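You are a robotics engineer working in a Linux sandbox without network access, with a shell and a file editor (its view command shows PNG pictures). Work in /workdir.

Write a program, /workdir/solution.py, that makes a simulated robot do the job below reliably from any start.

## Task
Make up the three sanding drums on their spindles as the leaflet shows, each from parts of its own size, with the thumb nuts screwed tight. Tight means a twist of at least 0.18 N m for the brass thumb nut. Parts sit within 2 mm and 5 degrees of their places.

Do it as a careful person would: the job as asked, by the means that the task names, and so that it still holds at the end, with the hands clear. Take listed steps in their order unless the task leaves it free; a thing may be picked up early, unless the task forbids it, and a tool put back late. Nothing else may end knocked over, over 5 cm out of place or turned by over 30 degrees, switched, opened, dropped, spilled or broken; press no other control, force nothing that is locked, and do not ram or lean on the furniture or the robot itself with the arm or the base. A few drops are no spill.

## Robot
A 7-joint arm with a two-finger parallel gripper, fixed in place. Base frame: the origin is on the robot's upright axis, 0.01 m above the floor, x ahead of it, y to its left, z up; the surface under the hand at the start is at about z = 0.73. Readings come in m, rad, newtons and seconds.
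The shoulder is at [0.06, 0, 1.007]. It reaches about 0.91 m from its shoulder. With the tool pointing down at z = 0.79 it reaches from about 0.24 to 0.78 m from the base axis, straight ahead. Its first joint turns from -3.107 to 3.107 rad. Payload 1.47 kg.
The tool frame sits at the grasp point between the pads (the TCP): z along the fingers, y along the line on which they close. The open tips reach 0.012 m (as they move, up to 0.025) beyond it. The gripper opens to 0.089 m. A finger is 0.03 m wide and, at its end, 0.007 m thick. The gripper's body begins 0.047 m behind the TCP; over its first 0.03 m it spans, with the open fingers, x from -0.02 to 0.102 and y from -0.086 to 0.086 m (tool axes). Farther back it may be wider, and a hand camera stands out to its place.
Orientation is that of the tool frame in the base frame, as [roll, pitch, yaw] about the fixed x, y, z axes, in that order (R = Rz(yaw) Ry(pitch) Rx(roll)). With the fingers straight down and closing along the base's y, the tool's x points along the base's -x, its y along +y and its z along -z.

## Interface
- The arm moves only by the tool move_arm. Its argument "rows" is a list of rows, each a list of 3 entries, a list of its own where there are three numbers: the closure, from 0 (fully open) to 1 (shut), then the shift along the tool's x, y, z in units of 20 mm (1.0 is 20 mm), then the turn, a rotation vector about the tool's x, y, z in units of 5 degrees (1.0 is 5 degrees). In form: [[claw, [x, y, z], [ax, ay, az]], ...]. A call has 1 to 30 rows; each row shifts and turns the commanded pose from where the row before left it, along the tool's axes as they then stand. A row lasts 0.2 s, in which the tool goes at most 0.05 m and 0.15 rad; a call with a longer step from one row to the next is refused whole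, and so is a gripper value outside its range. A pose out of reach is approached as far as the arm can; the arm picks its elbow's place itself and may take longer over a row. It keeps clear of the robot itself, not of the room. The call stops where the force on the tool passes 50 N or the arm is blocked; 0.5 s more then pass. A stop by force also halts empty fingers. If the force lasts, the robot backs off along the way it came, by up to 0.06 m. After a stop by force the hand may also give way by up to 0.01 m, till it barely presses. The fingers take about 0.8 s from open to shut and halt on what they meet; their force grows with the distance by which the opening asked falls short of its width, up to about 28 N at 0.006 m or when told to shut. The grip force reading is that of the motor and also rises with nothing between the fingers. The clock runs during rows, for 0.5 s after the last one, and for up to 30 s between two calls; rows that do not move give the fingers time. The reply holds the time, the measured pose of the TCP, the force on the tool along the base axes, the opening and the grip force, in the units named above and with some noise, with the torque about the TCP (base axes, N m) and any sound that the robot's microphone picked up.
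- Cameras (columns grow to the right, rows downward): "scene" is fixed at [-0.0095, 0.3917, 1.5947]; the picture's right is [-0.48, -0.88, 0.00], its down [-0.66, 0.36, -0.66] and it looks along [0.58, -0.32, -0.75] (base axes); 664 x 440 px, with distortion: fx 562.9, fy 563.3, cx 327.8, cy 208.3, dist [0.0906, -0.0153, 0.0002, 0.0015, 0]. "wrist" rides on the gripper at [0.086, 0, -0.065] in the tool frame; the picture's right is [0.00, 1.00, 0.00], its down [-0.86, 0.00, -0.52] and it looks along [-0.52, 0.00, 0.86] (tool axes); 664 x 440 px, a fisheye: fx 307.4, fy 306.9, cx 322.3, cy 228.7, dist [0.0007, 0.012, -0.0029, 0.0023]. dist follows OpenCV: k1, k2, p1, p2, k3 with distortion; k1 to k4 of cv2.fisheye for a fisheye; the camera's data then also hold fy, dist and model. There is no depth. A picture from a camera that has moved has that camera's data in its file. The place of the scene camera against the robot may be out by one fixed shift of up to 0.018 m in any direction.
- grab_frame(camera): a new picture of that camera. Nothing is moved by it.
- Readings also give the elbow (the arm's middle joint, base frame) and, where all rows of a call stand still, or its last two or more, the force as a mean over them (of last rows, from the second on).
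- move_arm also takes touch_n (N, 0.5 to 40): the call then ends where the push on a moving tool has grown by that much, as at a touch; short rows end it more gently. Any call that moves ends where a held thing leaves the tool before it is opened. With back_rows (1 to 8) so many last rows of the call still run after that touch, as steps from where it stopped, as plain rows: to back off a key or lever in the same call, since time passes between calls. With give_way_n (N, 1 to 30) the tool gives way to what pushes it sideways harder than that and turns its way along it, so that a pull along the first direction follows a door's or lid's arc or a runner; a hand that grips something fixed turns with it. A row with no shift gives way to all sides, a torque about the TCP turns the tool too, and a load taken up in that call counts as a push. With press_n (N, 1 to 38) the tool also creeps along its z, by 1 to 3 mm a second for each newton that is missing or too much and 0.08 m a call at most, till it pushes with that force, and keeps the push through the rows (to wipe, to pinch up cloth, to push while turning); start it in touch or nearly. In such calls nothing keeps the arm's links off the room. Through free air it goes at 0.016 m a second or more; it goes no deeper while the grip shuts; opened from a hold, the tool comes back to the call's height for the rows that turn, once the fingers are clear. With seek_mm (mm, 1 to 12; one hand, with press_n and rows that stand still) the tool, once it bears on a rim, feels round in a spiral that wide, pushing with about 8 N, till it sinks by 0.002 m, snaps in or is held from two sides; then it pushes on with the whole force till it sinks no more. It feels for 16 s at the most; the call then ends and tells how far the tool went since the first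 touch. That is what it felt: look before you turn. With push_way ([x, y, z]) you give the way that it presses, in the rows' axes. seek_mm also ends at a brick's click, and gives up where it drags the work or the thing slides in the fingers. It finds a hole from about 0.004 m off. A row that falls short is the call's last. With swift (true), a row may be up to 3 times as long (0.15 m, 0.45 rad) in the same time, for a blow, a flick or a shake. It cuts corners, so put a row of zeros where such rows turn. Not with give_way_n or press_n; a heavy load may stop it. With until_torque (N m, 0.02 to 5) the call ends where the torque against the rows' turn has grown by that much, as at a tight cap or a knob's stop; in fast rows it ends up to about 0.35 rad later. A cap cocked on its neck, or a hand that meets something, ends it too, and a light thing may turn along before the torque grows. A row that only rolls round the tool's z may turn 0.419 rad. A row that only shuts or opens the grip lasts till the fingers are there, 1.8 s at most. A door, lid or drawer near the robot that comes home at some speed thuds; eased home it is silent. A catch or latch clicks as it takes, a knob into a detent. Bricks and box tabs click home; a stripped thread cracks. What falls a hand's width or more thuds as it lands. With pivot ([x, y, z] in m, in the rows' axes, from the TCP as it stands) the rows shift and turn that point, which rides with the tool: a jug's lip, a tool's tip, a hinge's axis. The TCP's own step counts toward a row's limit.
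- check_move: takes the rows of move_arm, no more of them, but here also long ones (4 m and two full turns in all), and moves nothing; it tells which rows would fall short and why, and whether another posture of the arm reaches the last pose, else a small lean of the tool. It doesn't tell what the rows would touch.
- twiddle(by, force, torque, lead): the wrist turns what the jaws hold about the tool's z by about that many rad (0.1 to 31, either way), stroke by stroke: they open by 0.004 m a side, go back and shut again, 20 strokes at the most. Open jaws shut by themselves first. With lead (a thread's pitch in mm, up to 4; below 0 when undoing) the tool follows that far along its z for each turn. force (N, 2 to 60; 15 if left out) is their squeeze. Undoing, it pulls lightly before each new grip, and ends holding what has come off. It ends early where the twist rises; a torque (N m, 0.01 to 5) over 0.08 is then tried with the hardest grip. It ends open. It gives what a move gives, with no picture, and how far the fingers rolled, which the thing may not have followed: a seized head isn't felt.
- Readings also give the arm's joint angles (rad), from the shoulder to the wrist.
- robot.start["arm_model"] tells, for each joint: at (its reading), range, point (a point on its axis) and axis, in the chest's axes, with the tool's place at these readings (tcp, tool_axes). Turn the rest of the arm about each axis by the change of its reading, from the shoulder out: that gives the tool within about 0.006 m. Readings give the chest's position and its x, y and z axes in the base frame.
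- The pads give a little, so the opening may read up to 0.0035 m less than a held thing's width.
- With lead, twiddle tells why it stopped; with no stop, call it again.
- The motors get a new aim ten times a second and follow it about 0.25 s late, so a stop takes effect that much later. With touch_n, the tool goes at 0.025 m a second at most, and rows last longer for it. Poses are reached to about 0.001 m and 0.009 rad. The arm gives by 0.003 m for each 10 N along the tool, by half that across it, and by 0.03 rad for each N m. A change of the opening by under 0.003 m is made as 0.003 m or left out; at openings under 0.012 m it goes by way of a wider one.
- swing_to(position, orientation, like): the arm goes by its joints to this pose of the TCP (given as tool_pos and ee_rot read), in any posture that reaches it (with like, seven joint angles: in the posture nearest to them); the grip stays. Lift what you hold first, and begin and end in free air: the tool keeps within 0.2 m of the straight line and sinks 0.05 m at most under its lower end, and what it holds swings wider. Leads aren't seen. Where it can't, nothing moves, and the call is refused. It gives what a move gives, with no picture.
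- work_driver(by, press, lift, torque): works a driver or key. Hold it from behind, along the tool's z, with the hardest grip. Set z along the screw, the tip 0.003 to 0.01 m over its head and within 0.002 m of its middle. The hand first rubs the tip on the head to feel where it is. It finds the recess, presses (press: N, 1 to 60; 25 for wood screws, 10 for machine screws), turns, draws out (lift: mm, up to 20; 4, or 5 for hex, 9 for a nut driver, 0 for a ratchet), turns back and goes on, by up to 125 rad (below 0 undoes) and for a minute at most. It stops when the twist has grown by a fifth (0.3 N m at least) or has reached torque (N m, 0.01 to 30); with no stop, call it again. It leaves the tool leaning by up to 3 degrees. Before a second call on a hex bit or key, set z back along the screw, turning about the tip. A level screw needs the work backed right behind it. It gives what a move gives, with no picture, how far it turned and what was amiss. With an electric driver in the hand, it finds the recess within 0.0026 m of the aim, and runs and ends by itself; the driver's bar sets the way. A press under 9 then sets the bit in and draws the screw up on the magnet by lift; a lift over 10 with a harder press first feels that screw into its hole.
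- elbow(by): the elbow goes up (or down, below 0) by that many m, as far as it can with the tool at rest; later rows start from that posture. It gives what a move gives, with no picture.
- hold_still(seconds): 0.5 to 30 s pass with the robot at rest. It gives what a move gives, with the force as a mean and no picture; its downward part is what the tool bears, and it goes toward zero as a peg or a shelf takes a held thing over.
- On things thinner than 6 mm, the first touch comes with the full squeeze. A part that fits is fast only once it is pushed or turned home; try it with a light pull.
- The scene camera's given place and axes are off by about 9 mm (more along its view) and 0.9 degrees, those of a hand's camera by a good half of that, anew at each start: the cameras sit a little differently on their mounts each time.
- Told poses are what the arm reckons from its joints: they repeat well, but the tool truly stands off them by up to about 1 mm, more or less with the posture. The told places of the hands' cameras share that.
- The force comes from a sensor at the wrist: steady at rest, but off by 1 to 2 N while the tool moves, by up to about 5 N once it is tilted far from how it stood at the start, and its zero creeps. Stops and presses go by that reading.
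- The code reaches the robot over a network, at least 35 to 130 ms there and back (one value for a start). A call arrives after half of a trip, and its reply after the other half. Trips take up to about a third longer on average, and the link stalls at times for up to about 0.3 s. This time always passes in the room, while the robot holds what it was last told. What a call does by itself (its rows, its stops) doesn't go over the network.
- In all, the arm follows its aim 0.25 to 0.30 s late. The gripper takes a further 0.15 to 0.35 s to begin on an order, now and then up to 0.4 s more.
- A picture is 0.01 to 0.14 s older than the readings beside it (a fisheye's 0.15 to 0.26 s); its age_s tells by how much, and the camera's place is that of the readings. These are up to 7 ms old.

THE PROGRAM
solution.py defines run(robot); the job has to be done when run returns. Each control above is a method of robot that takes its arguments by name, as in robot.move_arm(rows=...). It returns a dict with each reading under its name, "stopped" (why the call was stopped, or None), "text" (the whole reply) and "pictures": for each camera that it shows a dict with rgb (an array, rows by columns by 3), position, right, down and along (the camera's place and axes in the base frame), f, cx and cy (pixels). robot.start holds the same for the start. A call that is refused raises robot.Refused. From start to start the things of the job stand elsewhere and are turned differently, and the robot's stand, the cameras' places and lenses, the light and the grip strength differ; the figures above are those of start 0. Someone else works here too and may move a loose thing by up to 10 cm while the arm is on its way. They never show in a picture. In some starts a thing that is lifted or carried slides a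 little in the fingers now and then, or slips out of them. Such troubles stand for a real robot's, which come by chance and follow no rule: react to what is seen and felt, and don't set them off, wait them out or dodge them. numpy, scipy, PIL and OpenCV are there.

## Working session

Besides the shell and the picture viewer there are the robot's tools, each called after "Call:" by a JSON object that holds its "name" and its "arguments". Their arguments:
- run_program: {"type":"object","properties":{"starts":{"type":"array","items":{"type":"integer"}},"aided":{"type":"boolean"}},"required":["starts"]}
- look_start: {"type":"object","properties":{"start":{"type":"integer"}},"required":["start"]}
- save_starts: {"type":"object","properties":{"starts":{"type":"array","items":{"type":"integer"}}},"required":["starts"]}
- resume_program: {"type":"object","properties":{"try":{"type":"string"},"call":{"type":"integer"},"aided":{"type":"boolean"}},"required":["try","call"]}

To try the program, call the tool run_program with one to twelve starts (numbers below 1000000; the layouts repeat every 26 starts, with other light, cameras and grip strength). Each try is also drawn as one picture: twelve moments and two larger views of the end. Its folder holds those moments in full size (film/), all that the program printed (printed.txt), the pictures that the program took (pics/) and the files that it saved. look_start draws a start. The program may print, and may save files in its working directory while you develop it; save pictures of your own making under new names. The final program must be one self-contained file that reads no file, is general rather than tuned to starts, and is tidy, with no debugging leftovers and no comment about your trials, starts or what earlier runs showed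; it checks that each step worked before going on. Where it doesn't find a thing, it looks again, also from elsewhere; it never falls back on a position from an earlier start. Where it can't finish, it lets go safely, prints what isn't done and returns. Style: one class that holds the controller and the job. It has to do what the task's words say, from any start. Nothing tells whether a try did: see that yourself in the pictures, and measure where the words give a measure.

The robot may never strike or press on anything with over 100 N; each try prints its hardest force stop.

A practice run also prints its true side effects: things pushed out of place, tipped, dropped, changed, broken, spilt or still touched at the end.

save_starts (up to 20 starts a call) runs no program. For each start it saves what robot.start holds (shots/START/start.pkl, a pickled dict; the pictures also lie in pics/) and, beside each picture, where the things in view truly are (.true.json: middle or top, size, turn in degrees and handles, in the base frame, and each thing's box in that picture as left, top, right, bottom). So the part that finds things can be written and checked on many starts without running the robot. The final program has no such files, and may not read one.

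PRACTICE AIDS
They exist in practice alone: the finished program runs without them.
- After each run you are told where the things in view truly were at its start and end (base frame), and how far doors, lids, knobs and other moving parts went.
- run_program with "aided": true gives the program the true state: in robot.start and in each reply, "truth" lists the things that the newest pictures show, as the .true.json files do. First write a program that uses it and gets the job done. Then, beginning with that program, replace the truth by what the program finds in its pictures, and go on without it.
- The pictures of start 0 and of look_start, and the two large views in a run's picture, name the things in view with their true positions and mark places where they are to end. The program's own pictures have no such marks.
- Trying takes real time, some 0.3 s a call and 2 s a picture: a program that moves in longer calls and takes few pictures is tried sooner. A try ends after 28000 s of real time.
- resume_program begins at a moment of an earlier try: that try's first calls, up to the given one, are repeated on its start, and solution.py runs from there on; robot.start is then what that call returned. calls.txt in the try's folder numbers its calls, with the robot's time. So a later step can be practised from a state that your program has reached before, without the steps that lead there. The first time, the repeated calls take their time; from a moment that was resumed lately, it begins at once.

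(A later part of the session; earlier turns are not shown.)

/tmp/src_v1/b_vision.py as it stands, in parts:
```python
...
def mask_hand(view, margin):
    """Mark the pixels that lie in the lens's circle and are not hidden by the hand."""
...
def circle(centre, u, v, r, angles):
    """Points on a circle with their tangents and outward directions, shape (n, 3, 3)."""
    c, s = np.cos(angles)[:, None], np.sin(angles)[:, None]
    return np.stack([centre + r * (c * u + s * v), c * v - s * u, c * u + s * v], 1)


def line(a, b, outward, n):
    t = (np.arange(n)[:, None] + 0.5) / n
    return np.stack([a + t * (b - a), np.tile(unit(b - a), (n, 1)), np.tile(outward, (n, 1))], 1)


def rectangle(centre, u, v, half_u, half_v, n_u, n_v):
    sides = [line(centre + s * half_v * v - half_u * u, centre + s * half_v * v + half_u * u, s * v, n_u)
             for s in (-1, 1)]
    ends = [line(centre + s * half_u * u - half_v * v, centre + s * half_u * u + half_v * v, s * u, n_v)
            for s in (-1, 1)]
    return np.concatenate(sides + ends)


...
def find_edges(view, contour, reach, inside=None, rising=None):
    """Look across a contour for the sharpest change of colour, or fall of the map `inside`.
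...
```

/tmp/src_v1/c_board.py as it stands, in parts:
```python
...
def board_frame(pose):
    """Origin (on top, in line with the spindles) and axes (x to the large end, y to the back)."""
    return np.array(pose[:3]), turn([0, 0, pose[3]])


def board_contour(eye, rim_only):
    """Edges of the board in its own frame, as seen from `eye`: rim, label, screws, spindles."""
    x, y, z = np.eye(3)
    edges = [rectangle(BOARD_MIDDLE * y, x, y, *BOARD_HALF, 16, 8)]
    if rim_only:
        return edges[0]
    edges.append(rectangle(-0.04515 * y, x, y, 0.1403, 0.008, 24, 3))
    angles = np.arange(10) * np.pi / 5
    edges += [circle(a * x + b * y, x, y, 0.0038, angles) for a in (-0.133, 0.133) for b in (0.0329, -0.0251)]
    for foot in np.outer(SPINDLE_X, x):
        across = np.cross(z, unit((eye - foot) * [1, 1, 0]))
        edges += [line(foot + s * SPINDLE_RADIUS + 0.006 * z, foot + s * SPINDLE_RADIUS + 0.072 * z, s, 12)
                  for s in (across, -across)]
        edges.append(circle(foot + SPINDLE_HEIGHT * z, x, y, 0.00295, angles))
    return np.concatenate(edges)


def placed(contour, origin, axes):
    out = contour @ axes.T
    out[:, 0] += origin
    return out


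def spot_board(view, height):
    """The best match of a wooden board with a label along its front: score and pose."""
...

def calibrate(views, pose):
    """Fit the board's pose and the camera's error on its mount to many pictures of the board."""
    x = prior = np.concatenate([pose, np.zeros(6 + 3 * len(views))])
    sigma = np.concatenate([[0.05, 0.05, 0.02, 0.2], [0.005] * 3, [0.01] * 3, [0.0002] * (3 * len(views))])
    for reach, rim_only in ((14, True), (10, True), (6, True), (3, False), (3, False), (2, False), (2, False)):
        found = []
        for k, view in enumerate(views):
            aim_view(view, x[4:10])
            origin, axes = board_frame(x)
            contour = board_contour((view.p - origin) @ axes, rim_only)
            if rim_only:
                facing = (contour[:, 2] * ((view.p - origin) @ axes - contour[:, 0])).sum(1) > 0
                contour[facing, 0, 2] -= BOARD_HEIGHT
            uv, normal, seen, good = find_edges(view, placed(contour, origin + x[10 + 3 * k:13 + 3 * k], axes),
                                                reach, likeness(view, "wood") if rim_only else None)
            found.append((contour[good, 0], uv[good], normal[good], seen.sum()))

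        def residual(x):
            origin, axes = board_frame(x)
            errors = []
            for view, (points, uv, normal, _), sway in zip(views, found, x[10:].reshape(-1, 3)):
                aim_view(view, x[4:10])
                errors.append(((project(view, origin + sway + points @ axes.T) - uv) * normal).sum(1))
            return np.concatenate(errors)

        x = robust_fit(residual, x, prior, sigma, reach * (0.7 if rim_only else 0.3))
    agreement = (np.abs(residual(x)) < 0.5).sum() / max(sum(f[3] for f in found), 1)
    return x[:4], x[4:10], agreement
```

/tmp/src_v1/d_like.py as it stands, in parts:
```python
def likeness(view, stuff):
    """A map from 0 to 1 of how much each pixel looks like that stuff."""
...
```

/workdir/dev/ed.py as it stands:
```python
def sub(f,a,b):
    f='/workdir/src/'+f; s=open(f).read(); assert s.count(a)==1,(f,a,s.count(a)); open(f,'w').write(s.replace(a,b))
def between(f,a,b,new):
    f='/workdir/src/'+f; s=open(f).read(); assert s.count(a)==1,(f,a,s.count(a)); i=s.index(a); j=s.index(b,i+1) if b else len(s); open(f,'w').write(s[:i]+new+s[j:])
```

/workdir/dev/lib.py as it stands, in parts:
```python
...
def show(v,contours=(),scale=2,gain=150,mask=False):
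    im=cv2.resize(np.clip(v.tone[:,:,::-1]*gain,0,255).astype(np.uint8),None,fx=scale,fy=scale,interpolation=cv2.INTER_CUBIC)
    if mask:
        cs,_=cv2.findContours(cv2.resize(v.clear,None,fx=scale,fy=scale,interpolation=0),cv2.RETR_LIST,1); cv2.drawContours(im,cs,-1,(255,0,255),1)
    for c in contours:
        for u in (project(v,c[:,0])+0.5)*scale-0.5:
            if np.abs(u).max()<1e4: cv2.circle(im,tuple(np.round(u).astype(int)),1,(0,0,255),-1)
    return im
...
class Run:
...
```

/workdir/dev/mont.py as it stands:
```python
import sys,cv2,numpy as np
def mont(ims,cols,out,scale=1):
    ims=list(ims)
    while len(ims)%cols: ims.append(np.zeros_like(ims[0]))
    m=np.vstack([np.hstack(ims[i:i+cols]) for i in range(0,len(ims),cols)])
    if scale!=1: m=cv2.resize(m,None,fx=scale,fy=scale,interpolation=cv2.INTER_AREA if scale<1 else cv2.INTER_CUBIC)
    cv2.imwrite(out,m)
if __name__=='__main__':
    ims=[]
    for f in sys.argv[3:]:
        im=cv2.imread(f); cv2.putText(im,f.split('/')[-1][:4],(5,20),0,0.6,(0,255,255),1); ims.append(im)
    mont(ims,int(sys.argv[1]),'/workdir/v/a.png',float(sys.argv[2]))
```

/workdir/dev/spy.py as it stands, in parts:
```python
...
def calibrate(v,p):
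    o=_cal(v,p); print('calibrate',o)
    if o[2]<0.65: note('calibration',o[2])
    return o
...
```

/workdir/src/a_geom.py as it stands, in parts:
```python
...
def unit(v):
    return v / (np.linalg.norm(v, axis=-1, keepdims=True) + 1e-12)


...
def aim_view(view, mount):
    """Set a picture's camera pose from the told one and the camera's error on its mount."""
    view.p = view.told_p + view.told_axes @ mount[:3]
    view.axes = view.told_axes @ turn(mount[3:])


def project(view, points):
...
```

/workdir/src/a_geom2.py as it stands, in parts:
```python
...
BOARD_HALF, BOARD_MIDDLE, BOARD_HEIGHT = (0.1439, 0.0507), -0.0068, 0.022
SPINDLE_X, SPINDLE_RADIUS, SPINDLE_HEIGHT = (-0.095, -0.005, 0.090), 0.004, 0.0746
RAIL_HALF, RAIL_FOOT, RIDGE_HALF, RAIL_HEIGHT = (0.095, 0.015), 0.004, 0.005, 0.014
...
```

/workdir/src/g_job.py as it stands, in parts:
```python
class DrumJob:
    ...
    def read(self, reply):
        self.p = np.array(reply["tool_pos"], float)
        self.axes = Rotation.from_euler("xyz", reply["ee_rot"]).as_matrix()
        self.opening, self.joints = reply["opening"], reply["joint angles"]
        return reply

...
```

```bash
cd /workdir && cat > /tmp/t.py <<'E'
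exec(open('dev/lib.py').read())
ims=[]
for name in ('022_start33','022_start35'):
    R=Run(name); print([d['tag'] for d in R.log[:19]])
    V=R[1:18]
    for v in V: mask_hand(v,20)
    s,pose=spot_board(V[0],0.762); print(s,pose)
    p,m,ag=calibrate(V,pose); print(p,m,ag)
    o,A=board_frame(p)
    for v in (V[0],V[13]):
        aim_view(v,m); im=show(v,[placed(board_contour((v.p-o)@A,False),o,A)],1,170,True)
        ims.append(np.hstack([im,cv2.cvtColor((likeness(v,'wood')*255).astype(np.uint8),cv2.COLOR_GRAY2BGR)]))
cv2.imwrite('/tmp/a.png',np.vstack(ims))
E
python3 /tmp/t.py
```

```text
['look_from', 'look_from', 'look_from', 'look_from', 'look_from', 'look_from', 'look_from', 'look_from', 'look_from', 'look_from', 'look_from', 'measure_board', 'measure_board', 'measure_board', 'measure_board', 'measure_board', 'measure_board', 'measure_board', 'look_from']
0.89447075 [ 0.586 -0.256  0.762 -2.234]
[ 0.5837 -0.2514  0.7568 -2.2183] [-0.0006 -0.001  -0.003  -0.0055 -0.0087 -0.0036] 0.4944478716841456
['look_from', 'look_from', 'look_from', 'look_from', 'look_from', 'look_from', 'look_from', 'look_from', 'look_from', 'look_from', 'look_from', 'measure_board', 'measure_board', 'measure_board', 'measure_board', 'measure_board', 'measure_board', 'measure_board', 'look_from']
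0.89534086 [ 0.6366 -0.0779  0.762  -1.7802]
[ 0.6353 -0.0774  0.7617 -1.7669] [-0.0005 -0.0005 -0.0016 -0.0051  0.0039 -0.002 ] 0.4395878863565407
```

View /tmp/a.png

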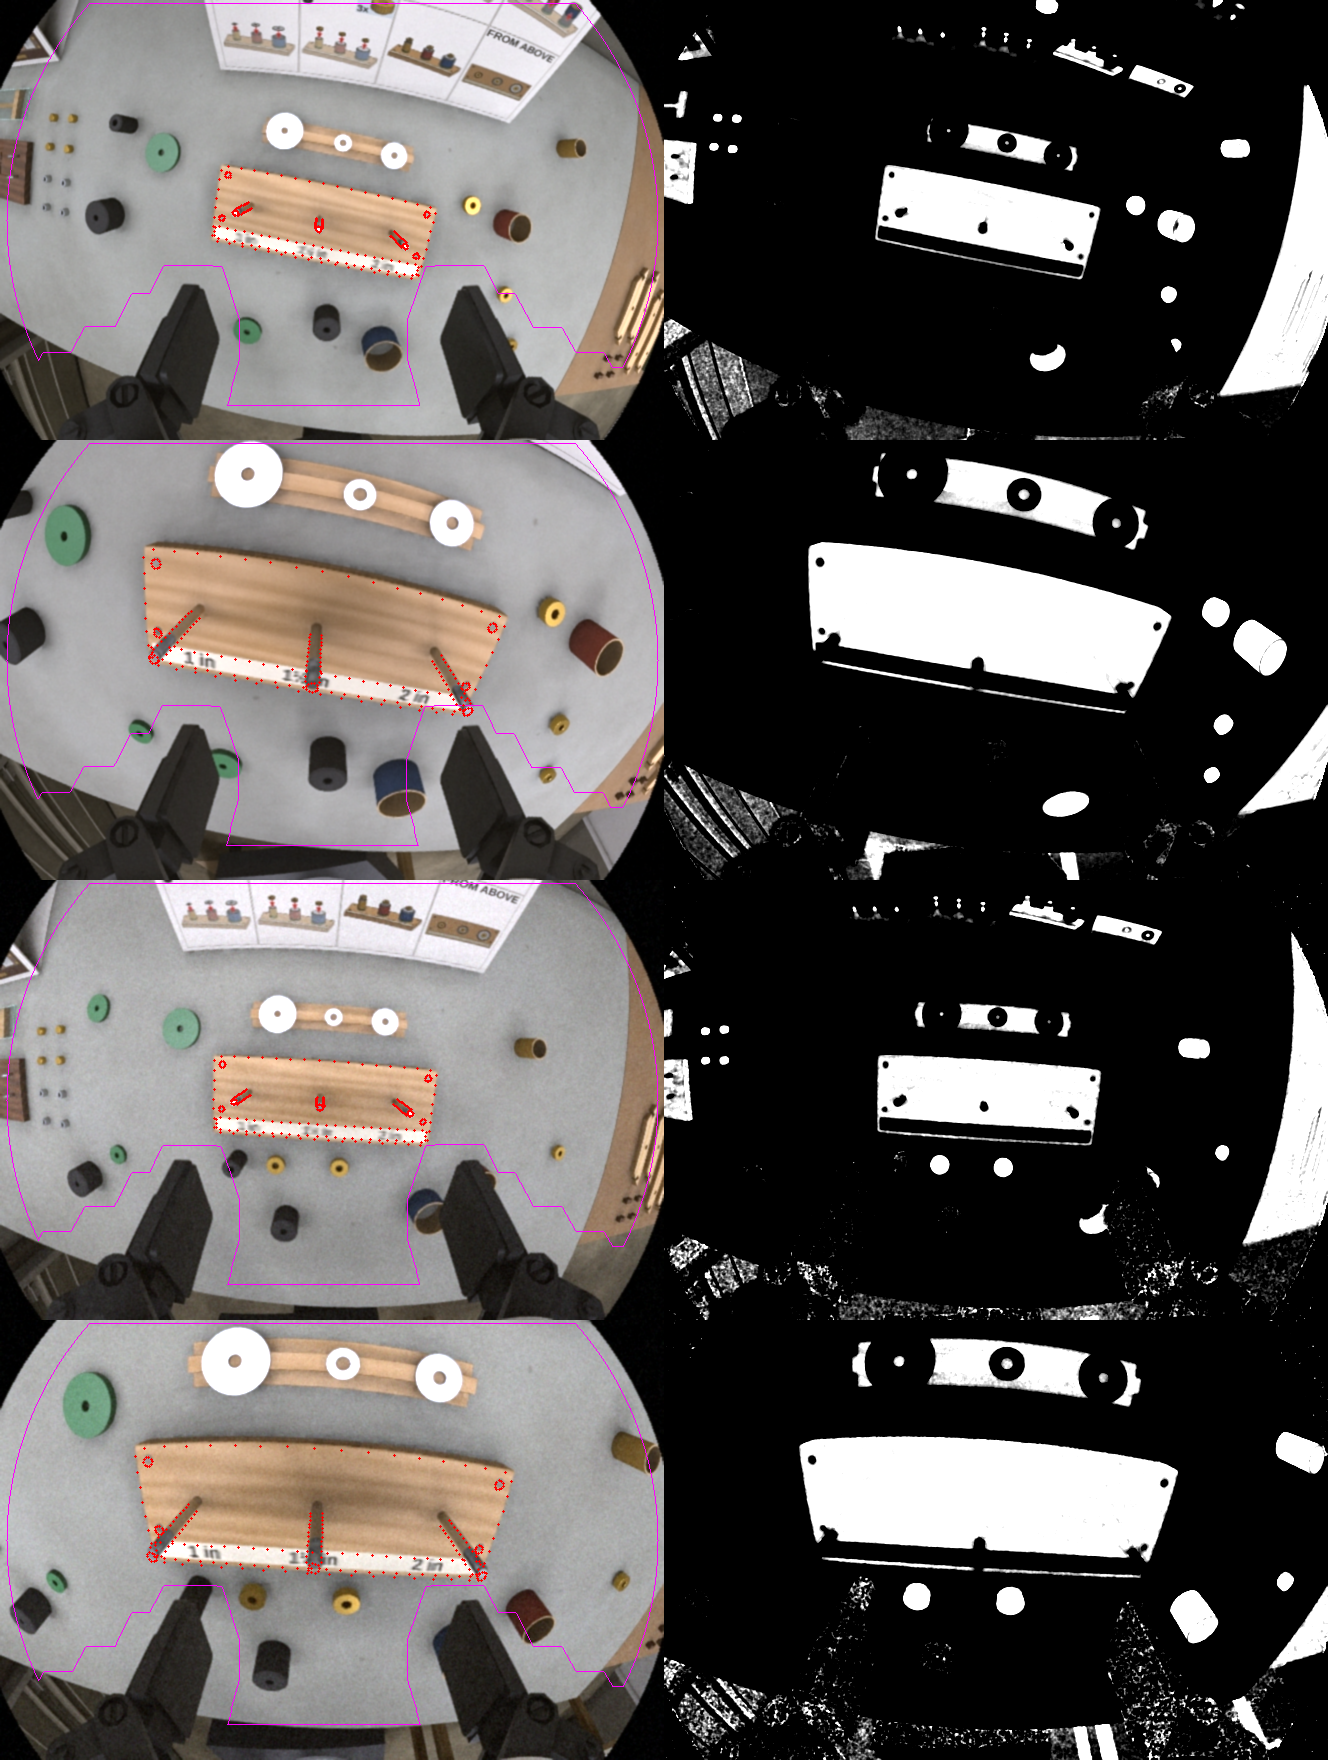

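```bash
cd /workdir && python3 - <<'E'
import sys; sys.path.insert(0,'dev')
from ed import *
between('c_board.py',"def board_contour","def placed",'''def wood_outline(eye):
    """The outline of the board's bare wood behind its label, in its own frame, as seen from `eye`."""
    x, y, _ = np.eye(3)
    front, back = LABEL_MIDDLE + LABEL_HALF[1], BOARD_MIDDLE + BOARD_HALF[1]
    outline = rectangle((front + back) / 2 * y, x, y, BOARD_HALF[0], (back - front) / 2, 16, 8)
    wall_shows = ((outline[:, 2] * (eye - outline[:, 0])).sum(1) > 0) & (outline[:, 2, 1] >= 0)
    outline[wall_shows, 0, 2] -= BOARD_HEIGHT
    return outline


def board_contour(eye):
    """Edges of the board in its own frame, as seen from `eye`: rim, label, screws, spindles."""
    x, y, z = np.eye(3)
    edges = [rectangle(BOARD_MIDDLE * y, x, y, *BOARD_HALF, 16, 8),
             rectangle(LABEL_MIDDLE * y, x, y, *LABEL_HALF, 24, 3)]
    angles = np.arange(10) * np.pi / 5
    edges += [circle(a * x + b * y, x, y, 0.0038, angles) for a in (-0.133, 0.133) for b in (0.0329, -0.0251)]
    for foot in np.outer(SPINDLE_X, x):
        across = np.cross(z, unit((eye - foot) * [1, 1, 0]))
        edges += [line(foot + s * SPINDLE_RADIUS + 0.006 * z, foot + s * SPINDLE_RADIUS + 0.072 * z, s, 12)
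                  for s in (across, -across)]
        edges.append(circle(foot + SPINDLE_HEIGHT * z, x, y, 0.00295, angles))
    return np.concatenate(edges)


''')
between('c_board.py',"def calibrate",None,'''def calibrate(views, pose):
    """Fit the board's pose and the camera's error on its mount to many pictures of the board.

    The fit goes from coarse to fine, and only at the last may each picture's place sway a little.
    """
    def residual(x):
        origin, axes = board_frame(x)
        errors = []
        for view, (points, uv, normal, _), sway in zip(views, found, x[10:].reshape(-1, 3)):
            aim_view(view, x[4:10])
            errors.append(((project(view, origin + sway + points @ axes.T) - uv) * normal).sum(1))
        return np.concatenate(errors)

    x = prior = np.concatenate([pose, np.zeros(6 + 3 * len(views))])
    for reach in (24, 16, 10, 6, 4, 4, 3, 2, 2):
        coarse, found = reach > 4, []
        origin, axes = board_frame(x)
        for view, sway in zip(views, x[10:].reshape(-1, 3)):
            aim_view(view, x[4:10])
            contour = (wood_outline if coarse else board_contour)((view.p - origin) @ axes)
            uv, normal, seen, good = find_edges(view, placed(contour, origin + sway, axes), reach,
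                                                likeness(view, "wood") if coarse else None)
            found.append((contour[good, 0], uv[good], normal[good], seen.sum()))
        sigma = [0.05, 0.05, 0.02, 0.2] + [0.006] * 3 + [0.01] * 3 + [2e-4 if reach < 4 else 1e-5] * (len(x) - 10)
        x = robust_fit(residual, x, prior, np.array(sigma), reach * (0.6 if coarse else 0.3))
    agreement = (np.abs(residual(x)) < 0.5).sum() / max(sum(f[3] for f in found), 1)
    return x[:4], x[4:10], agreement
''')
sub('a_geom2.py',"SPINDLE_X, SPINDLE_RADIUS,","LABEL_HALF, LABEL_MIDDLE = (0.1403, 0.008), -0.04515\nSPINDLE_X, SPINDLE_RADIUS,")
E
cat > dev/t_cal.py <<'E'
exec(open('/workdir/dev/lib.py').read())
import time
_rf=robust_fit
def robust_fit(*a,**k):
    global LAST
    LAST=_rf(*a,**k); return LAST
rng=np.random.default_rng(0)
for f in sorted(sum([glob.glob(f'/workdir/runs/{p}/log.pkl') for p in sys.argv[1:]],[])):
    R=Run(f.split('/')[-2]); n=[i for i,d in enumerate(R.log) if d['tag'] in('measure_board','map_bench')][0]
    V=R[n-10:n+7]
    for v in V: mask_hand(v,20); aim_view(v,np.zeros(6))
    s,pose=spot_board(V[0],0.762); t=time.time()
    p,m,ag=calibrate(V,pose); t=time.time()-t; sw=LAST[10:].reshape(-1,3)*1000
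    bad=[calibrate(V,pose+rng.choice([-1,1],4)*[0.008,0.008,0.008,0.03]) for _ in range(2)]
    T=[t['centre'][2]-h for v in V for t in v.truth for nm_,h in (('flange',0.0045),('rubber',0.023),('sleeve',0.0225),('washer',0.0155)) if nm_ in t['name']]
    print(R.name,'spot %.2f'%s,p,(m*1000).round(1),'ag %.2f'%ag,'sway max %.1f near %.1f'%(np.abs(sw).max(),np.abs(sw[-7:]).max()),'zerr %.1f'%((p[2]-0.022-np.mean(T))*1000),'touch %.1f'%((R.job.table-np.mean(T))*1000),[round(float(np.abs(b[0]-p).max())*1000,1) for b in bad],'%.1fs'%t)
E
python3 dev/t_cal.py '013*' '016*' '02[0-2]*'
```

```text
013_start10 spot 0.88 [ 0.6001 -0.0123  0.7579 -1.4567] [ 5.8 -1.2 -1.2 -8.2  0.3  7.8] ag 0.82 sway max 0.4 near 0.4 zerr 0.3 touch 0.2 [0.0, 0.0] 1.3s
013_start15 spot 0.88 [ 0.6156 -0.005   0.7559 -1.7228] [-0.5  0.2  6.3 -0.1  3.4 -9.2] ag 0.81 sway max 0.4 near 0.4 zerr 0.3 touch 0.4 [0.0, 0.0] 1.3s
013_start2 spot 0.91 [ 0.5682 -0.1997  0.7539 -1.6646] [-1.2  2.5  0.2  2.3  6.2 -4.5] ag 0.81 sway max 0.3 near 0.3 zerr 0.5 touch 0.6 [0.0, 0.0] 1.3s
013_start20 spot 0.81 [ 0.4471 -0.4418  0.7676 -2.5142] [ 3.2  1.1  7.8  3.1 -3.4 -0.9] ag 0.80 sway max 0.3 near 0.3 zerr 0.0 touch 0.1 [0.0, 0.0] 1.3s
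013_start8 spot 0.83 [ 0.6447  0.0329  0.7658 -1.5423] [-0.5  1.4  7.9  7.8 -9.5  6.2] ag 0.78 sway max 0.5 near 0.5 zerr 0.4 touch 0.5 [0.0, 0.0] 1.3s
016_start12 spot 0.87 [ 0.5665 -0.1892  0.7679 -1.7649] [ 6.1  3.1 -3.7 -6.8 -0.1  6.2] ag 0.79 sway max 0.3 near 0.3 zerr 0.3 touch 0.2 [0.0, 0.0] 1.3s
016_start20 spot 0.82 [ 0.4471 -0.4418  0.7675 -2.5146] [ 3.2  1.1  8.   3.2 -3.8 -0.5] ag 0.80 sway max 0.2 near 0.2 zerr -0.2 touch -0.1 [0.0, 0.0] 1.2s
016_start24 spot 0.87 [ 0.3954 -0.5138  0.7684 -2.4877] [1.3 1.7 1.2 0.9 6.7 8.6] ag 0.80 sway max 0.3 near 0.3 zerr -0.3 touch -0.2 [0.0, 0.0] 1.2s
016_start4 spot 0.88 [ 0.6128  0.0525  0.7666 -1.5485] [ 4.7  0.  -5.2  1.6  2.5 -2.2] ag 0.77 sway max 0.2 near 0.2 zerr 0.2 touch 0.2 [0.0, 0.0] 1.3s
020_start15 spot 0.87 [ 0.6156 -0.005   0.7557 -1.7227] [-0.5  0.1  6.5 -0.1  3.6 -9.3] ag 0.82 sway max 0.3 near 0.3 zerr 0.1 touch 0.1 [0.0, 0.0] 1.4s
020_start17 spot 0.88 [ 0.616  -0.061   0.7544 -1.6768] [-0.9  0.5 -5.   2.4  4.4  2.3] ag 0.78 sway max 0.2 near 0.2 zerr 0.8 touch 0.7 [0.0, 0.0] 1.4s
020_start20 spot 0.82 [ 0.4471 -0.4418  0.7678 -2.5144] [ 3.2  1.2  7.7  3.1 -3.5 -0.8] ag 0.79 sway max 0.3 near 0.3 zerr 0.1 touch 0.2 [0.0, 0.0] 1.4s
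020_start21 spot 0.83 [ 0.6301 -0.041   0.7653 -1.8048] [ 0.5  5.6  9.4  1.3 -4.   3.2] ag 0.77 sway max 0.4 near 0.3 zerr 1.7 touch 1.7 [0.1, 0.0] 1.4s
020_start22 spot 0.88 [ 0.6339  0.1851  0.7599 -1.4263] [ 0.9  0.1 -7.5  5.2  5.5  1.6] ag 0.78 sway max 0.4 near 0.4 zerr 0.6 touch 0.5 [0.0, 0.1] 1.4s
021_start27 spot 0.88 [ 0.5991  0.2027  0.7633 -1.3428] [ 1.3  3.5 -4.5 -7.2 -1.3 -0. ] ag 0.82 sway max 0.3 near 0.3 zerr -0.0 touch -0.4 [0.0, 0.0] 1.4s
021_start29 spot 0.80 [ 0.644  -0.0921  0.7682 -1.6341] [3.7 0.7 8.7 2.2 0.3 5.6] ag 0.80 sway max 0.3 near 0.2 zerr -0.5 touch -0.8 [0.0, 0.0] 1.4s
021_start31 spot 0.87 [ 0.6297 -0.0791  0.7705 -1.8055] [ 1.2  2.8 -5.3 -3.3 -0.4  3.8] ag 0.78 sway max 0.3 near 0.3 zerr 1.9 touch 0.5 [0.0, 0.0] 1.1s
021_start32 spot 0.94 [ 0.5805 -0.0156  0.7547 -1.5701] [ 3.5 -0.2 -3.9 -0.8  2.8 -1.3] ag 0.79 sway max 0.2 near 0.2 zerr -0.6 touch -0.6 [0.0, 0.0] 1.1s
022_start33 spot 0.89 [ 0.58   -0.2484  0.7527 -2.2169] [-2.1  2.3  3.1 -6.  -7.8 -5.3] ag 0.82 sway max 0.2 near 0.2 zerr 0.4 touch -0.4 [0.0, 0.0] 1.2s
022_start35 spot 0.90 [ 0.6289 -0.0759  0.7571 -1.7659] [-1.6  4.4  6.  -5.9  4.6 -3. ] ag 0.79 sway max 0.2 near 0.2 zerr 0.5 touch 0.3 [0.0, 0.0] 1.2s
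022_start39 spot 0.87 [ 0.5931  0.0456  0.7743 -1.5827] [  2.1   6.8 -10.3   0.    8.6 -10.6] ag 0.78 sway max 0.6 near 0.6 zerr 3.7 touch 0.5 [0.0, 0.0] 1.2s
022_start40 spot 0.84 [ 0.5797 -0.0466  0.7711 -1.6765] [-1.1 -0.3  2.7  7.1  0.7  5.4] ag 0.79 sway max 0.4 near 0.4 zerr 0.7 touch 0.0 [0.0, 0.0] 1.2s
```

```bash
cd /workdir && wc -l src/*.py dev/*.py && cat src/a_geom.py src/a_geom2.py src/b_vision.py
```

```text
    74 src/a_geom.py
    26 src/a_geom2.py
   119 src/b_vision.py
   104 src/c_board.py
    20 src/d_like.py
   186 src/e_parts.py
   237 src/f_scene.py
   456 src/g_job.py
    41 dev/base.py
    37 dev/collect.py
    24 dev/drops.py
     4 dev/ed.py
    44 dev/exp1.py
    12 dev/exp2.py
     9 dev/exp3.py
    25 dev/exp4.py
    26 dev/exp5.py
    40 dev/lib.py
    12 dev/mont.py
   101 dev/spy.py
    16 dev/t_cal.py
    23 dev/t_conf.py
    24 dev/t_dims.py
    19 dev/t_dims2.py
    11 dev/t_hand.py
    21 dev/t_nut.py
    30 dev/t_nut2.py
    23 dev/t_parts.py
    22 dev/t_slip.py
    79 dev/vis0.py
  1865 total
"""Makes up three sanding drums: flanges, rubber drums, sleeves, washers, thumb nuts."""
from contextlib import suppress
from types import SimpleNamespace as Record

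import cv2
import numpy as np
from scipy import ndimage
from scipy.spatial import cKDTree
from scipy.spatial.transform import Rotation

UP = np.array([0.0, 0.0, 1.0])
SHOULDER = np.array([0.06, 0.0, 1.007])
FULL_OPENING, PALM_DEPTH = 0.0889, 0.047
STILL = [[0, 0, 0], [0, 0, 0]]
STANDING, LYING = UP[None], np.array([[np.cos(a), np.sin(a), 0.0] for a in np.arange(12) * np.pi / 12])
SURE = 1.05  # the score of edges plus colour from which a match is believed


def turn(vector):
    return Rotation.from_rotvec(vector).as_matrix()


def wrap(angle):
    return (angle + np.pi) % (2 * np.pi) - np.pi


def unit(v):
    return v / (np.linalg.norm(v, axis=-1, keepdims=True) + 1e-12)


def bearing(p):
    return np.arctan2(p[1] - SHOULDER[1], p[0] - SHOULDER[0])


def radius(p):
    return np.hypot(p[1] - SHOULDER[1], p[0] - SHOULDER[0])


def polar(angle, r, z):
    return np.array([SHOULDER[0] + r * np.cos(angle), SHOULDER[1] + r * np.sin(angle), z])


def attitude(side, tilt=0.0):
    """Tool axes with the camera on the azimuth `side` and the fingers tilted that way."""
    return turn([0, 0, side]) @ turn([0, -tilt, 0]) @ np.diag([1.0, -1.0, -1.0])


def tip_reach(opening):
    """How far the finger tips, which swing on links, reach beyond the TCP."""
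    return np.sqrt(0.055 ** 2 - (0.0355 - (FULL_OPENING - opening) / 2) ** 2) - 0.0296


def aim_view(view, mount):
    """Set a picture's camera pose from the told one and the camera's error on its mount."""
    view.p = view.told_p + view.told_axes @ mount[:3]
    view.axes = view.told_axes @ turn(mount[3:])


def project(view, points):
    q = (points - view.p) @ view.axes
    r = np.hypot(q[..., 0], q[..., 1]) + 1e-12
    t = np.arctan2(r, q[..., 2])
    k, t2 = view.dist, t * t
    bent = t * (1 + t2 * (k[0] + t2 * (k[1] + t2 * (k[2] + t2 * k[3]))))
    return q[..., :2] * (bent / r)[..., None] * view.focal + view.centre


def sample(image, uv, smooth=cv2.INTER_LINEAR):
    """The image's values at pixel positions of any array shape; zero outside it."""
    flat = uv.reshape(-1, 2).astype(np.float32)
    padded = np.zeros((-(-len(flat) // 512) * 512 + 512, 2), np.float32)
    padded[:len(flat)] = flat
    out = cv2.remap(image, padded.reshape(-1, 512, 2), None, smooth)
    return out.reshape((-1,) + image.shape[2:])[:len(flat)].reshape(uv.shape[:-1] + image.shape[2:])


# The things of the job (m). The board's x runs from the small spindle to the large one, its y to the back.
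BOARD_HALF, BOARD_MIDDLE, BOARD_HEIGHT = (0.1439, 0.0507), -0.0068, 0.022
LABEL_HALF, LABEL_MIDDLE = (0.1403, 0.008), -0.04515
SPINDLE_X, SPINDLE_RADIUS, SPINDLE_HEIGHT = (-0.095, -0.005, 0.090), 0.004, 0.0746
RAIL_HALF, RAIL_FOOT, RIDGE_HALF, RAIL_HEIGHT = (0.095, 0.015), 0.004, 0.005, 0.014
LEAFLET_HALF, LEAFLET_LENGTH, LEAFLET_DEPTH = 0.21, 0.297, 0.193
LEAFLET_SLOPE = np.array([0.0, 0.45, 0.893])
THREAD_PITCH_MM, THREAD_LENGTH, COLLAR_RADIUS = 1.25, 0.0075, 0.007
TWIST_NEEDED, TWIST_ASKED = 0.18, 0.26


def kinds(name, stuffs, radii, h, seat, bores=(0.0049,) * 3, bevel=0.0, collar=0.0):
    """The three sizes of a part: a bored cylinder whose underside ends `seat` above the board."""
    return [Record(name=name, size=size, spindle=x, stuff=stuff, r=r, h=h, seat=seat,
                   bore=bore, bevel=bevel, collar=collar)
            for size, x, stuff, r, bore in zip(("small", "medium", "large"), SPINDLE_X, stuffs, radii, bores)]


STEPS = (kinds("flange", ["green"] * 3, (0.0156, 0.0221, 0.0286), 0.009, 0.0)
         + kinds("drum", ["rubber"] * 3, (0.0127, 0.0190, 0.0254), 0.046, 0.009, (0.0043,) * 3, bevel=0.0013)
         + kinds("sleeve", ("yellow", "red", "blue"), (0.0149, 0.0212, 0.0276), 0.045, 0.009,
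                 (0.0133, 0.0196, 0.0260))
         + kinds("washer", ["steel"] * 3, (0.0103, 0.0166, 0.0230), 0.003, 0.055)
         + kinds("nut", ["yellow"] * 3, [0.0126] * 3, 0.0103, 0.058, collar=0.0047))


def hand_boxes(opening):
    """The hand as boxes in the tool frame: ((x0, x1), (y0, y1), (z0, z1)), fingers first."""
    t, y = tip_reach(opening), opening / 2
    finger = [((-0.015, 0.015), (y, y + 0.007), (t - 0.018, t)),
              ((-0.016, 0.016), (y, y + 0.013), (t - 0.042, t - 0.016)),
              ((-0.016, 0.016), (y, y + 0.024), (t - 0.052, t - 0.033)),
              ((-0.016, 0.016), (y, y + 0.035), (t - 0.062, t - 0.046)),
              ((-0.016, 0.016), (y, y + 0.045), (-0.100, t - 0.055))]
    other = [(x, (-b, -a), z) for x, (a, b), z in finger]
    body = [((-0.021, 0.021), (-0.052, 0.052), (-0.077, -0.047)),
            ((-0.060, 0.042), (-0.058, 0.058), (-0.160, -0.077)),
            ((0.066, 0.108), (-0.021, 0.021), (-0.100, -0.055)),
            ((0.040, 0.080), (-0.010, 0.010), (-0.130, -0.085)),
            ((-0.045, 0.045), (-0.045, 0.045), (-0.300, -0.160))]
    return np.array(finger + other + body)


def mask_hand(view, margin):
    """Mark the pixels that lie in the lens's circle and are not hidden by the hand."""
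    rows, cols = view.rgb.shape[:2]
    hidden = np.ones((rows, cols), np.uint8)
    cv2.circle(hidden, (cols // 2, rows // 2), cols // 2 - 6, 0, -1)
    hand = np.zeros_like(hidden)
    for box in hand_boxes(view.opening)[:11]:
        corners = np.stack(np.meshgrid(*[np.linspace(a, b, 3) for a, b in box]), -1).reshape(-1, 3)
        uv = project(view, view.tool_p + corners @ view.tool_axes.T)
        cv2.fillConvexPoly(hand, cv2.convexHull(np.round(uv).astype(np.int32)), 1)
    hidden |= cv2.dilate(hand, np.ones((2 * margin + 1, 2 * margin + 1), np.uint8))
    hidden[:3] = hidden[-3:] = 1
    view.clear = 1 - hidden


def circle(centre, u, v, r, angles):
    """Points on a circle with their tangents and outward directions, shape (n, 3, 3)."""
    c, s = np.cos(angles)[:, None], np.sin(angles)[:, None]
    return np.stack([centre + r * (c * u + s * v), c * v - s * u, c * u + s * v], 1)


def line(a, b, outward, n):
    t = (np.arange(n)[:, None] + 0.5) / n
    return np.stack([a + t * (b - a), np.tile(unit(b - a), (n, 1)), np.tile(outward, (n, 1))], 1)


def rectangle(centre, u, v, half_u, half_v, n_u, n_v):
    sides = [line(centre + s * half_v * v - half_u * u, centre + s * half_v * v + half_u * u, s * v, n_u)
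             for s in (-1, 1)]
    ends = [line(centre + s * half_u * u - half_v * v, centre + s * half_u * u + half_v * v, s * u, n_v)
            for s in (-1, 1)]
    return np.concatenate(sides + ends)


def image_normals(view, contour):
    """Where a contour lies in a picture, and its outward normals there."""
    points = contour[:, 0]
    uv = project(view, points)
    along = unit(project(view, points + 1e-4 * contour[:, 1]) - uv)
    normal = np.stack([-along[:, 1], along[:, 0]], -1)
    outward = project(view, points + 1e-4 * contour[:, 2]) - uv
    return uv, normal * np.where((normal * outward).sum(1) < 0, -1, 1)[:, None]


def find_edges(view, contour, reach, inside=None, rising=None):
    """Look across a contour for the sharpest change of colour, or fall of the map `inside`.

    At the points for which `rising` holds a mix of red, green and blue, only its rise outward counts.
    Gives the edge pixels, the normals, which points are in view and which have an edge.
    """
    uv, normal = image_normals(view, contour)
    steps = np.arange(-reach - 1.0, reach + 1.01, 0.5)
    across = uv[:, None] + steps[:, None] * normal[:, None]
    seen = sample(view.clear, across, cv2.INTER_NEAREST).all(1)
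    if inside is None:
        profile = sample(view.light, across, cv2.INTER_CUBIC)
        change = profile[:, 2:] - profile[:, :-2]
        grey = change.mean(2, keepdims=True)
        slope = np.linalg.norm(grey + 2.0 * (change - grey), axis=2)
        floor = 0.006 + 0.08 * profile.mean((1, 2))
        if rising is not None:
            slope = np.where(rising.any(1)[:, None], (change * rising[:, None]).sum(2), slope)
    else:
        profile = sample(inside, across)
        slope, floor = profile[:, :-2] - profile[:, 2:], 0.1
    best = slope.argmax(1)
    at = np.clip(best, 1, slope.shape[1] - 2)
    a, b, c = (slope[np.arange(len(at)), at + k] for k in (-1, 0, 1))
    shift = steps[at + 1] + 0.25 * (c - a) / np.maximum(2 * b - a - c, 1e-6)
    return uv + shift[:, None] * normal, normal, seen, seen & (best == at) & (b > floor)


def ramp(x, low, high):
    return np.clip((x - low) / (high - low), 0, 1).astype(np.float32)


def table_colour(rgb):
    """The colour of the grey table: that of the most common tint in the picture."""
    pixels = cv2.blur(rgb, (5, 5))[::4, ::4].reshape(-1, 3).astype(np.float32)
    pixels = pixels[pixels.mean(1) > 0.6 * np.percentile(pixels.mean(1), 70)] + 1
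    tint = np.log(pixels[:, [0, 2]] / pixels[:, 1:2])
    greyish = tint[:, 0] - tint[:, 1] < np.percentile(tint[:, 0] - tint[:, 1], 15) + 0.12
    return np.median(pixels[greyish], 0)


def make_view(picture, tool_p, tool_axes, opening, mount, margin):
    axes = np.array([picture["right"], picture["down"], picture["along"]], float).T
    view = Record(rgb=np.ascontiguousarray(picture["rgb"], np.uint8),
                  told_p=np.array(picture["position"], float),
                  told_axes=Rotation.from_matrix(axes).as_matrix(),
                  focal=np.array([picture["f"], picture["fy"]], float),
                  centre=np.array([picture["cx"], picture["cy"]], float),
                  dist=np.array(picture["dist"], float),
                  tool_p=tool_p, tool_axes=tool_axes, opening=opening, maps={})
    balanced = view.rgb.astype(np.float32) / table_colour(view.rgb)
    view.tone = cv2.GaussianBlur(balanced, (0, 0), 0.7)
    view.light = cv2.GaussianBlur(balanced ** 2.2, (0, 0), 0.7)
    aim_view(view, mount)
    mask_hand(view, margin)
    return view
```

```bash
cd /workdir && cat src/c_board.py src/d_like.py
```

```text
def robust_fit(residual, x, prior, sigma, scale, rounds=3):
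    """Gauss-Newton on pixel residuals with soft rejection of outliers and a prior on x."""
    for _ in range(rounds):
        r = residual(x)
        jacobian = np.stack([(residual(x + step) - r) / 1e-6 for step in np.eye(len(x)) * 1e-6], 1)
        weight = 1 / (1 + (r / scale) ** 2) ** 2 / 0.5 ** 2
        normal = jacobian.T @ (jacobian * weight[:, None]) + np.diag(sigma ** -2.0)
        x = x - np.linalg.solve(normal, jacobian.T @ (weight * r) + (x - prior) / sigma ** 2)
    return x


def plane_grid(centre, half, step):
    """Points of a level square around `centre`; rows run along x and columns along y."""
    g = np.arange(-round(half / step), round(half / step) + 1) * step
    return centre + np.stack(np.meshgrid(g, g, [0.0], indexing="ij"), -1)[:, :, 0]


def board_frame(pose):
    """Origin (on top, in line with the spindles) and axes (x to the large end, y to the back)."""
    return np.array(pose[:3]), turn([0, 0, pose[3]])


def wood_outline(eye):
    """The outline of the board's bare wood behind its label, in its own frame, as seen from `eye`."""
    x, y, _ = np.eye(3)
    front, back = LABEL_MIDDLE + LABEL_HALF[1], BOARD_MIDDLE + BOARD_HALF[1]
    outline = rectangle((front + back) / 2 * y, x, y, BOARD_HALF[0], (back - front) / 2, 16, 8)
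    wall_shows = ((outline[:, 2] * (eye - outline[:, 0])).sum(1) > 0) & (outline[:, 2, 1] >= 0)
    outline[wall_shows, 0, 2] -= BOARD_HEIGHT
    return outline


def board_contour(eye):
    """Edges of the board in its own frame, as seen from `eye`: rim, label, screws, spindles."""
    x, y, z = np.eye(3)
    edges = [rectangle(BOARD_MIDDLE * y, x, y, *BOARD_HALF, 16, 8),
             rectangle(LABEL_MIDDLE * y, x, y, *LABEL_HALF, 24, 3)]
    angles = np.arange(10) * np.pi / 5
    edges += [circle(a * x + b * y, x, y, 0.0038, angles) for a in (-0.133, 0.133) for b in (0.0329, -0.0251)]
    for foot in np.outer(SPINDLE_X, x):
        across = np.cross(z, unit((eye - foot) * [1, 1, 0]))
        edges += [line(foot + s * SPINDLE_RADIUS + 0.006 * z, foot + s * SPINDLE_RADIUS + 0.072 * z, s, 12)
                  for s in (across, -across)]
        edges.append(circle(foot + SPINDLE_HEIGHT * z, x, y, 0.00295, angles))
    return np.concatenate(edges)


def placed(contour, origin, axes):
    out = contour @ axes.T
    out[:, 0] += origin
    return out


def spot_board(view, height):
    """The best match of a wooden board with a label along its front: score and pose."""
    step = 0.004
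    grid = plane_grid(np.array([view.p[0], view.p[1], height]), 0.5, step)
    uv = project(view, grid)
    wood = (2 * sample(likeness(view, "wood"), uv) - 1) * sample(view.clear, uv)
    patch = plane_grid(np.zeros(3), 0.18, step)
    best = (-1.0, None)
    for yaw in np.radians(np.arange(-200, 20, 2.0)):
        local = patch @ turn([0, 0, yaw])
        x, y = np.abs(local[..., 0]), local[..., 1]
        outside = np.maximum(x - BOARD_HALF[0], np.abs(y - BOARD_MIDDLE) - BOARD_HALF[1])
        top = (outside < 0) & (y > -0.037)
        around = (outside > 0) & (outside < 0.016) | (x < 0.14) & (np.abs(y + 0.045) < 0.008)
        kernel = (top / top.sum() - around / around.sum()).astype(np.float32) / 2
        score = cv2.filter2D(wood, -1, kernel, borderType=cv2.BORDER_CONSTANT)
        at = np.unravel_index(score.argmax(), score.shape)
        if score[at] > best[0]:
            best = (score[at], np.append(grid[at], yaw))
    return best


def calibrate(views, pose):
    """Fit the board's pose and the camera's error on its mount to many pictures of the board.

    The fit goes from coarse to fine, and only at the last may each picture's place sway a little.
    """
    def residual(x):
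        origin, axes = board_frame(x)
        errors = []
        for view, (points, uv, normal, _), sway in zip(views, found, x[10:].reshape(-1, 3)):
            aim_view(view, x[4:10])
            errors.append(((project(view, origin + sway + points @ axes.T) - uv) * normal).sum(1))
        return np.concatenate(errors)

    x = prior = np.concatenate([pose, np.zeros(6 + 3 * len(views))])
    for reach in (24, 16, 10, 6, 4, 4, 3, 2, 2):
        coarse, found = reach > 4, []
        origin, axes = board_frame(x)
        for view, sway in zip(views, x[10:].reshape(-1, 3)):
            aim_view(view, x[4:10])
            contour = (wood_outline if coarse else board_contour)((view.p - origin) @ axes)
            uv, normal, seen, good = find_edges(view, placed(contour, origin + sway, axes), reach,
                                                likeness(view, "wood") if coarse else None)
            found.append((contour[good, 0], uv[good], normal[good], seen.sum()))
        sigma = [0.05, 0.05, 0.02, 0.2] + [0.006] * 3 + [0.01] * 3 + [2e-4 if reach < 4 else 1e-5] * (len(x) - 10)
        x = robust_fit(residual, x, prior, np.array(sigma), reach * (0.6 if coarse else 0.3))
    agreement = (np.abs(residual(x)) < 0.5).sum() / max(sum(f[3] for f in found), 1)
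    return x[:4], x[4:10], agreement


def likeness(view, stuff):
    """A map from 0 to 1 of how much each pixel looks like that stuff."""
    if stuff not in view.maps:
        r, g, b = np.moveaxis(np.log(view.tone + 0.06), 2, 0)
        red, yellow, light = r - g, g - b, view.tone.mean(2)
        view.maps[stuff] = {
            "wood": lambda: ramp(red + yellow, 0.2, 0.35) * ramp(red, 0.0, 0.1),
            "green": lambda: ramp(-red, 0.07, 0.16) * ramp(yellow, -0.05, 0.03),
            "rubber": lambda: (ramp(light, 0.68, 0.42) * (0.5 + 0.5 * ramp(light, 0.5, 0.28))
                               * ramp(np.hypot(red - 0.03, yellow), 0.22, 0.13)),
            "yellow": lambda: ramp(yellow, 0.3, 0.42) * ramp(red, -0.08, 0.0),
            "red": lambda: ramp(red, 0.27, 0.38) * ramp(red - yellow, 0.05, 0.15),
            "blue": lambda: ramp(-red - yellow, 0.12, 0.24) * ramp(-yellow, 0.04, 0.12),
            "steel": lambda: ramp(-yellow, 0.015, 0.045) * ramp(light, 0.5, 0.65),
            "paper": lambda: ramp(light, 1.05, 1.25) * ramp(np.hypot(red, yellow), 0.16, 0.1),
            "table": lambda: ramp(np.hypot(red, yellow), 0.07, 0.04) * ramp(light, 0.55, 0.7),
        }[stuff]()
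    return view.maps[stuff]
```

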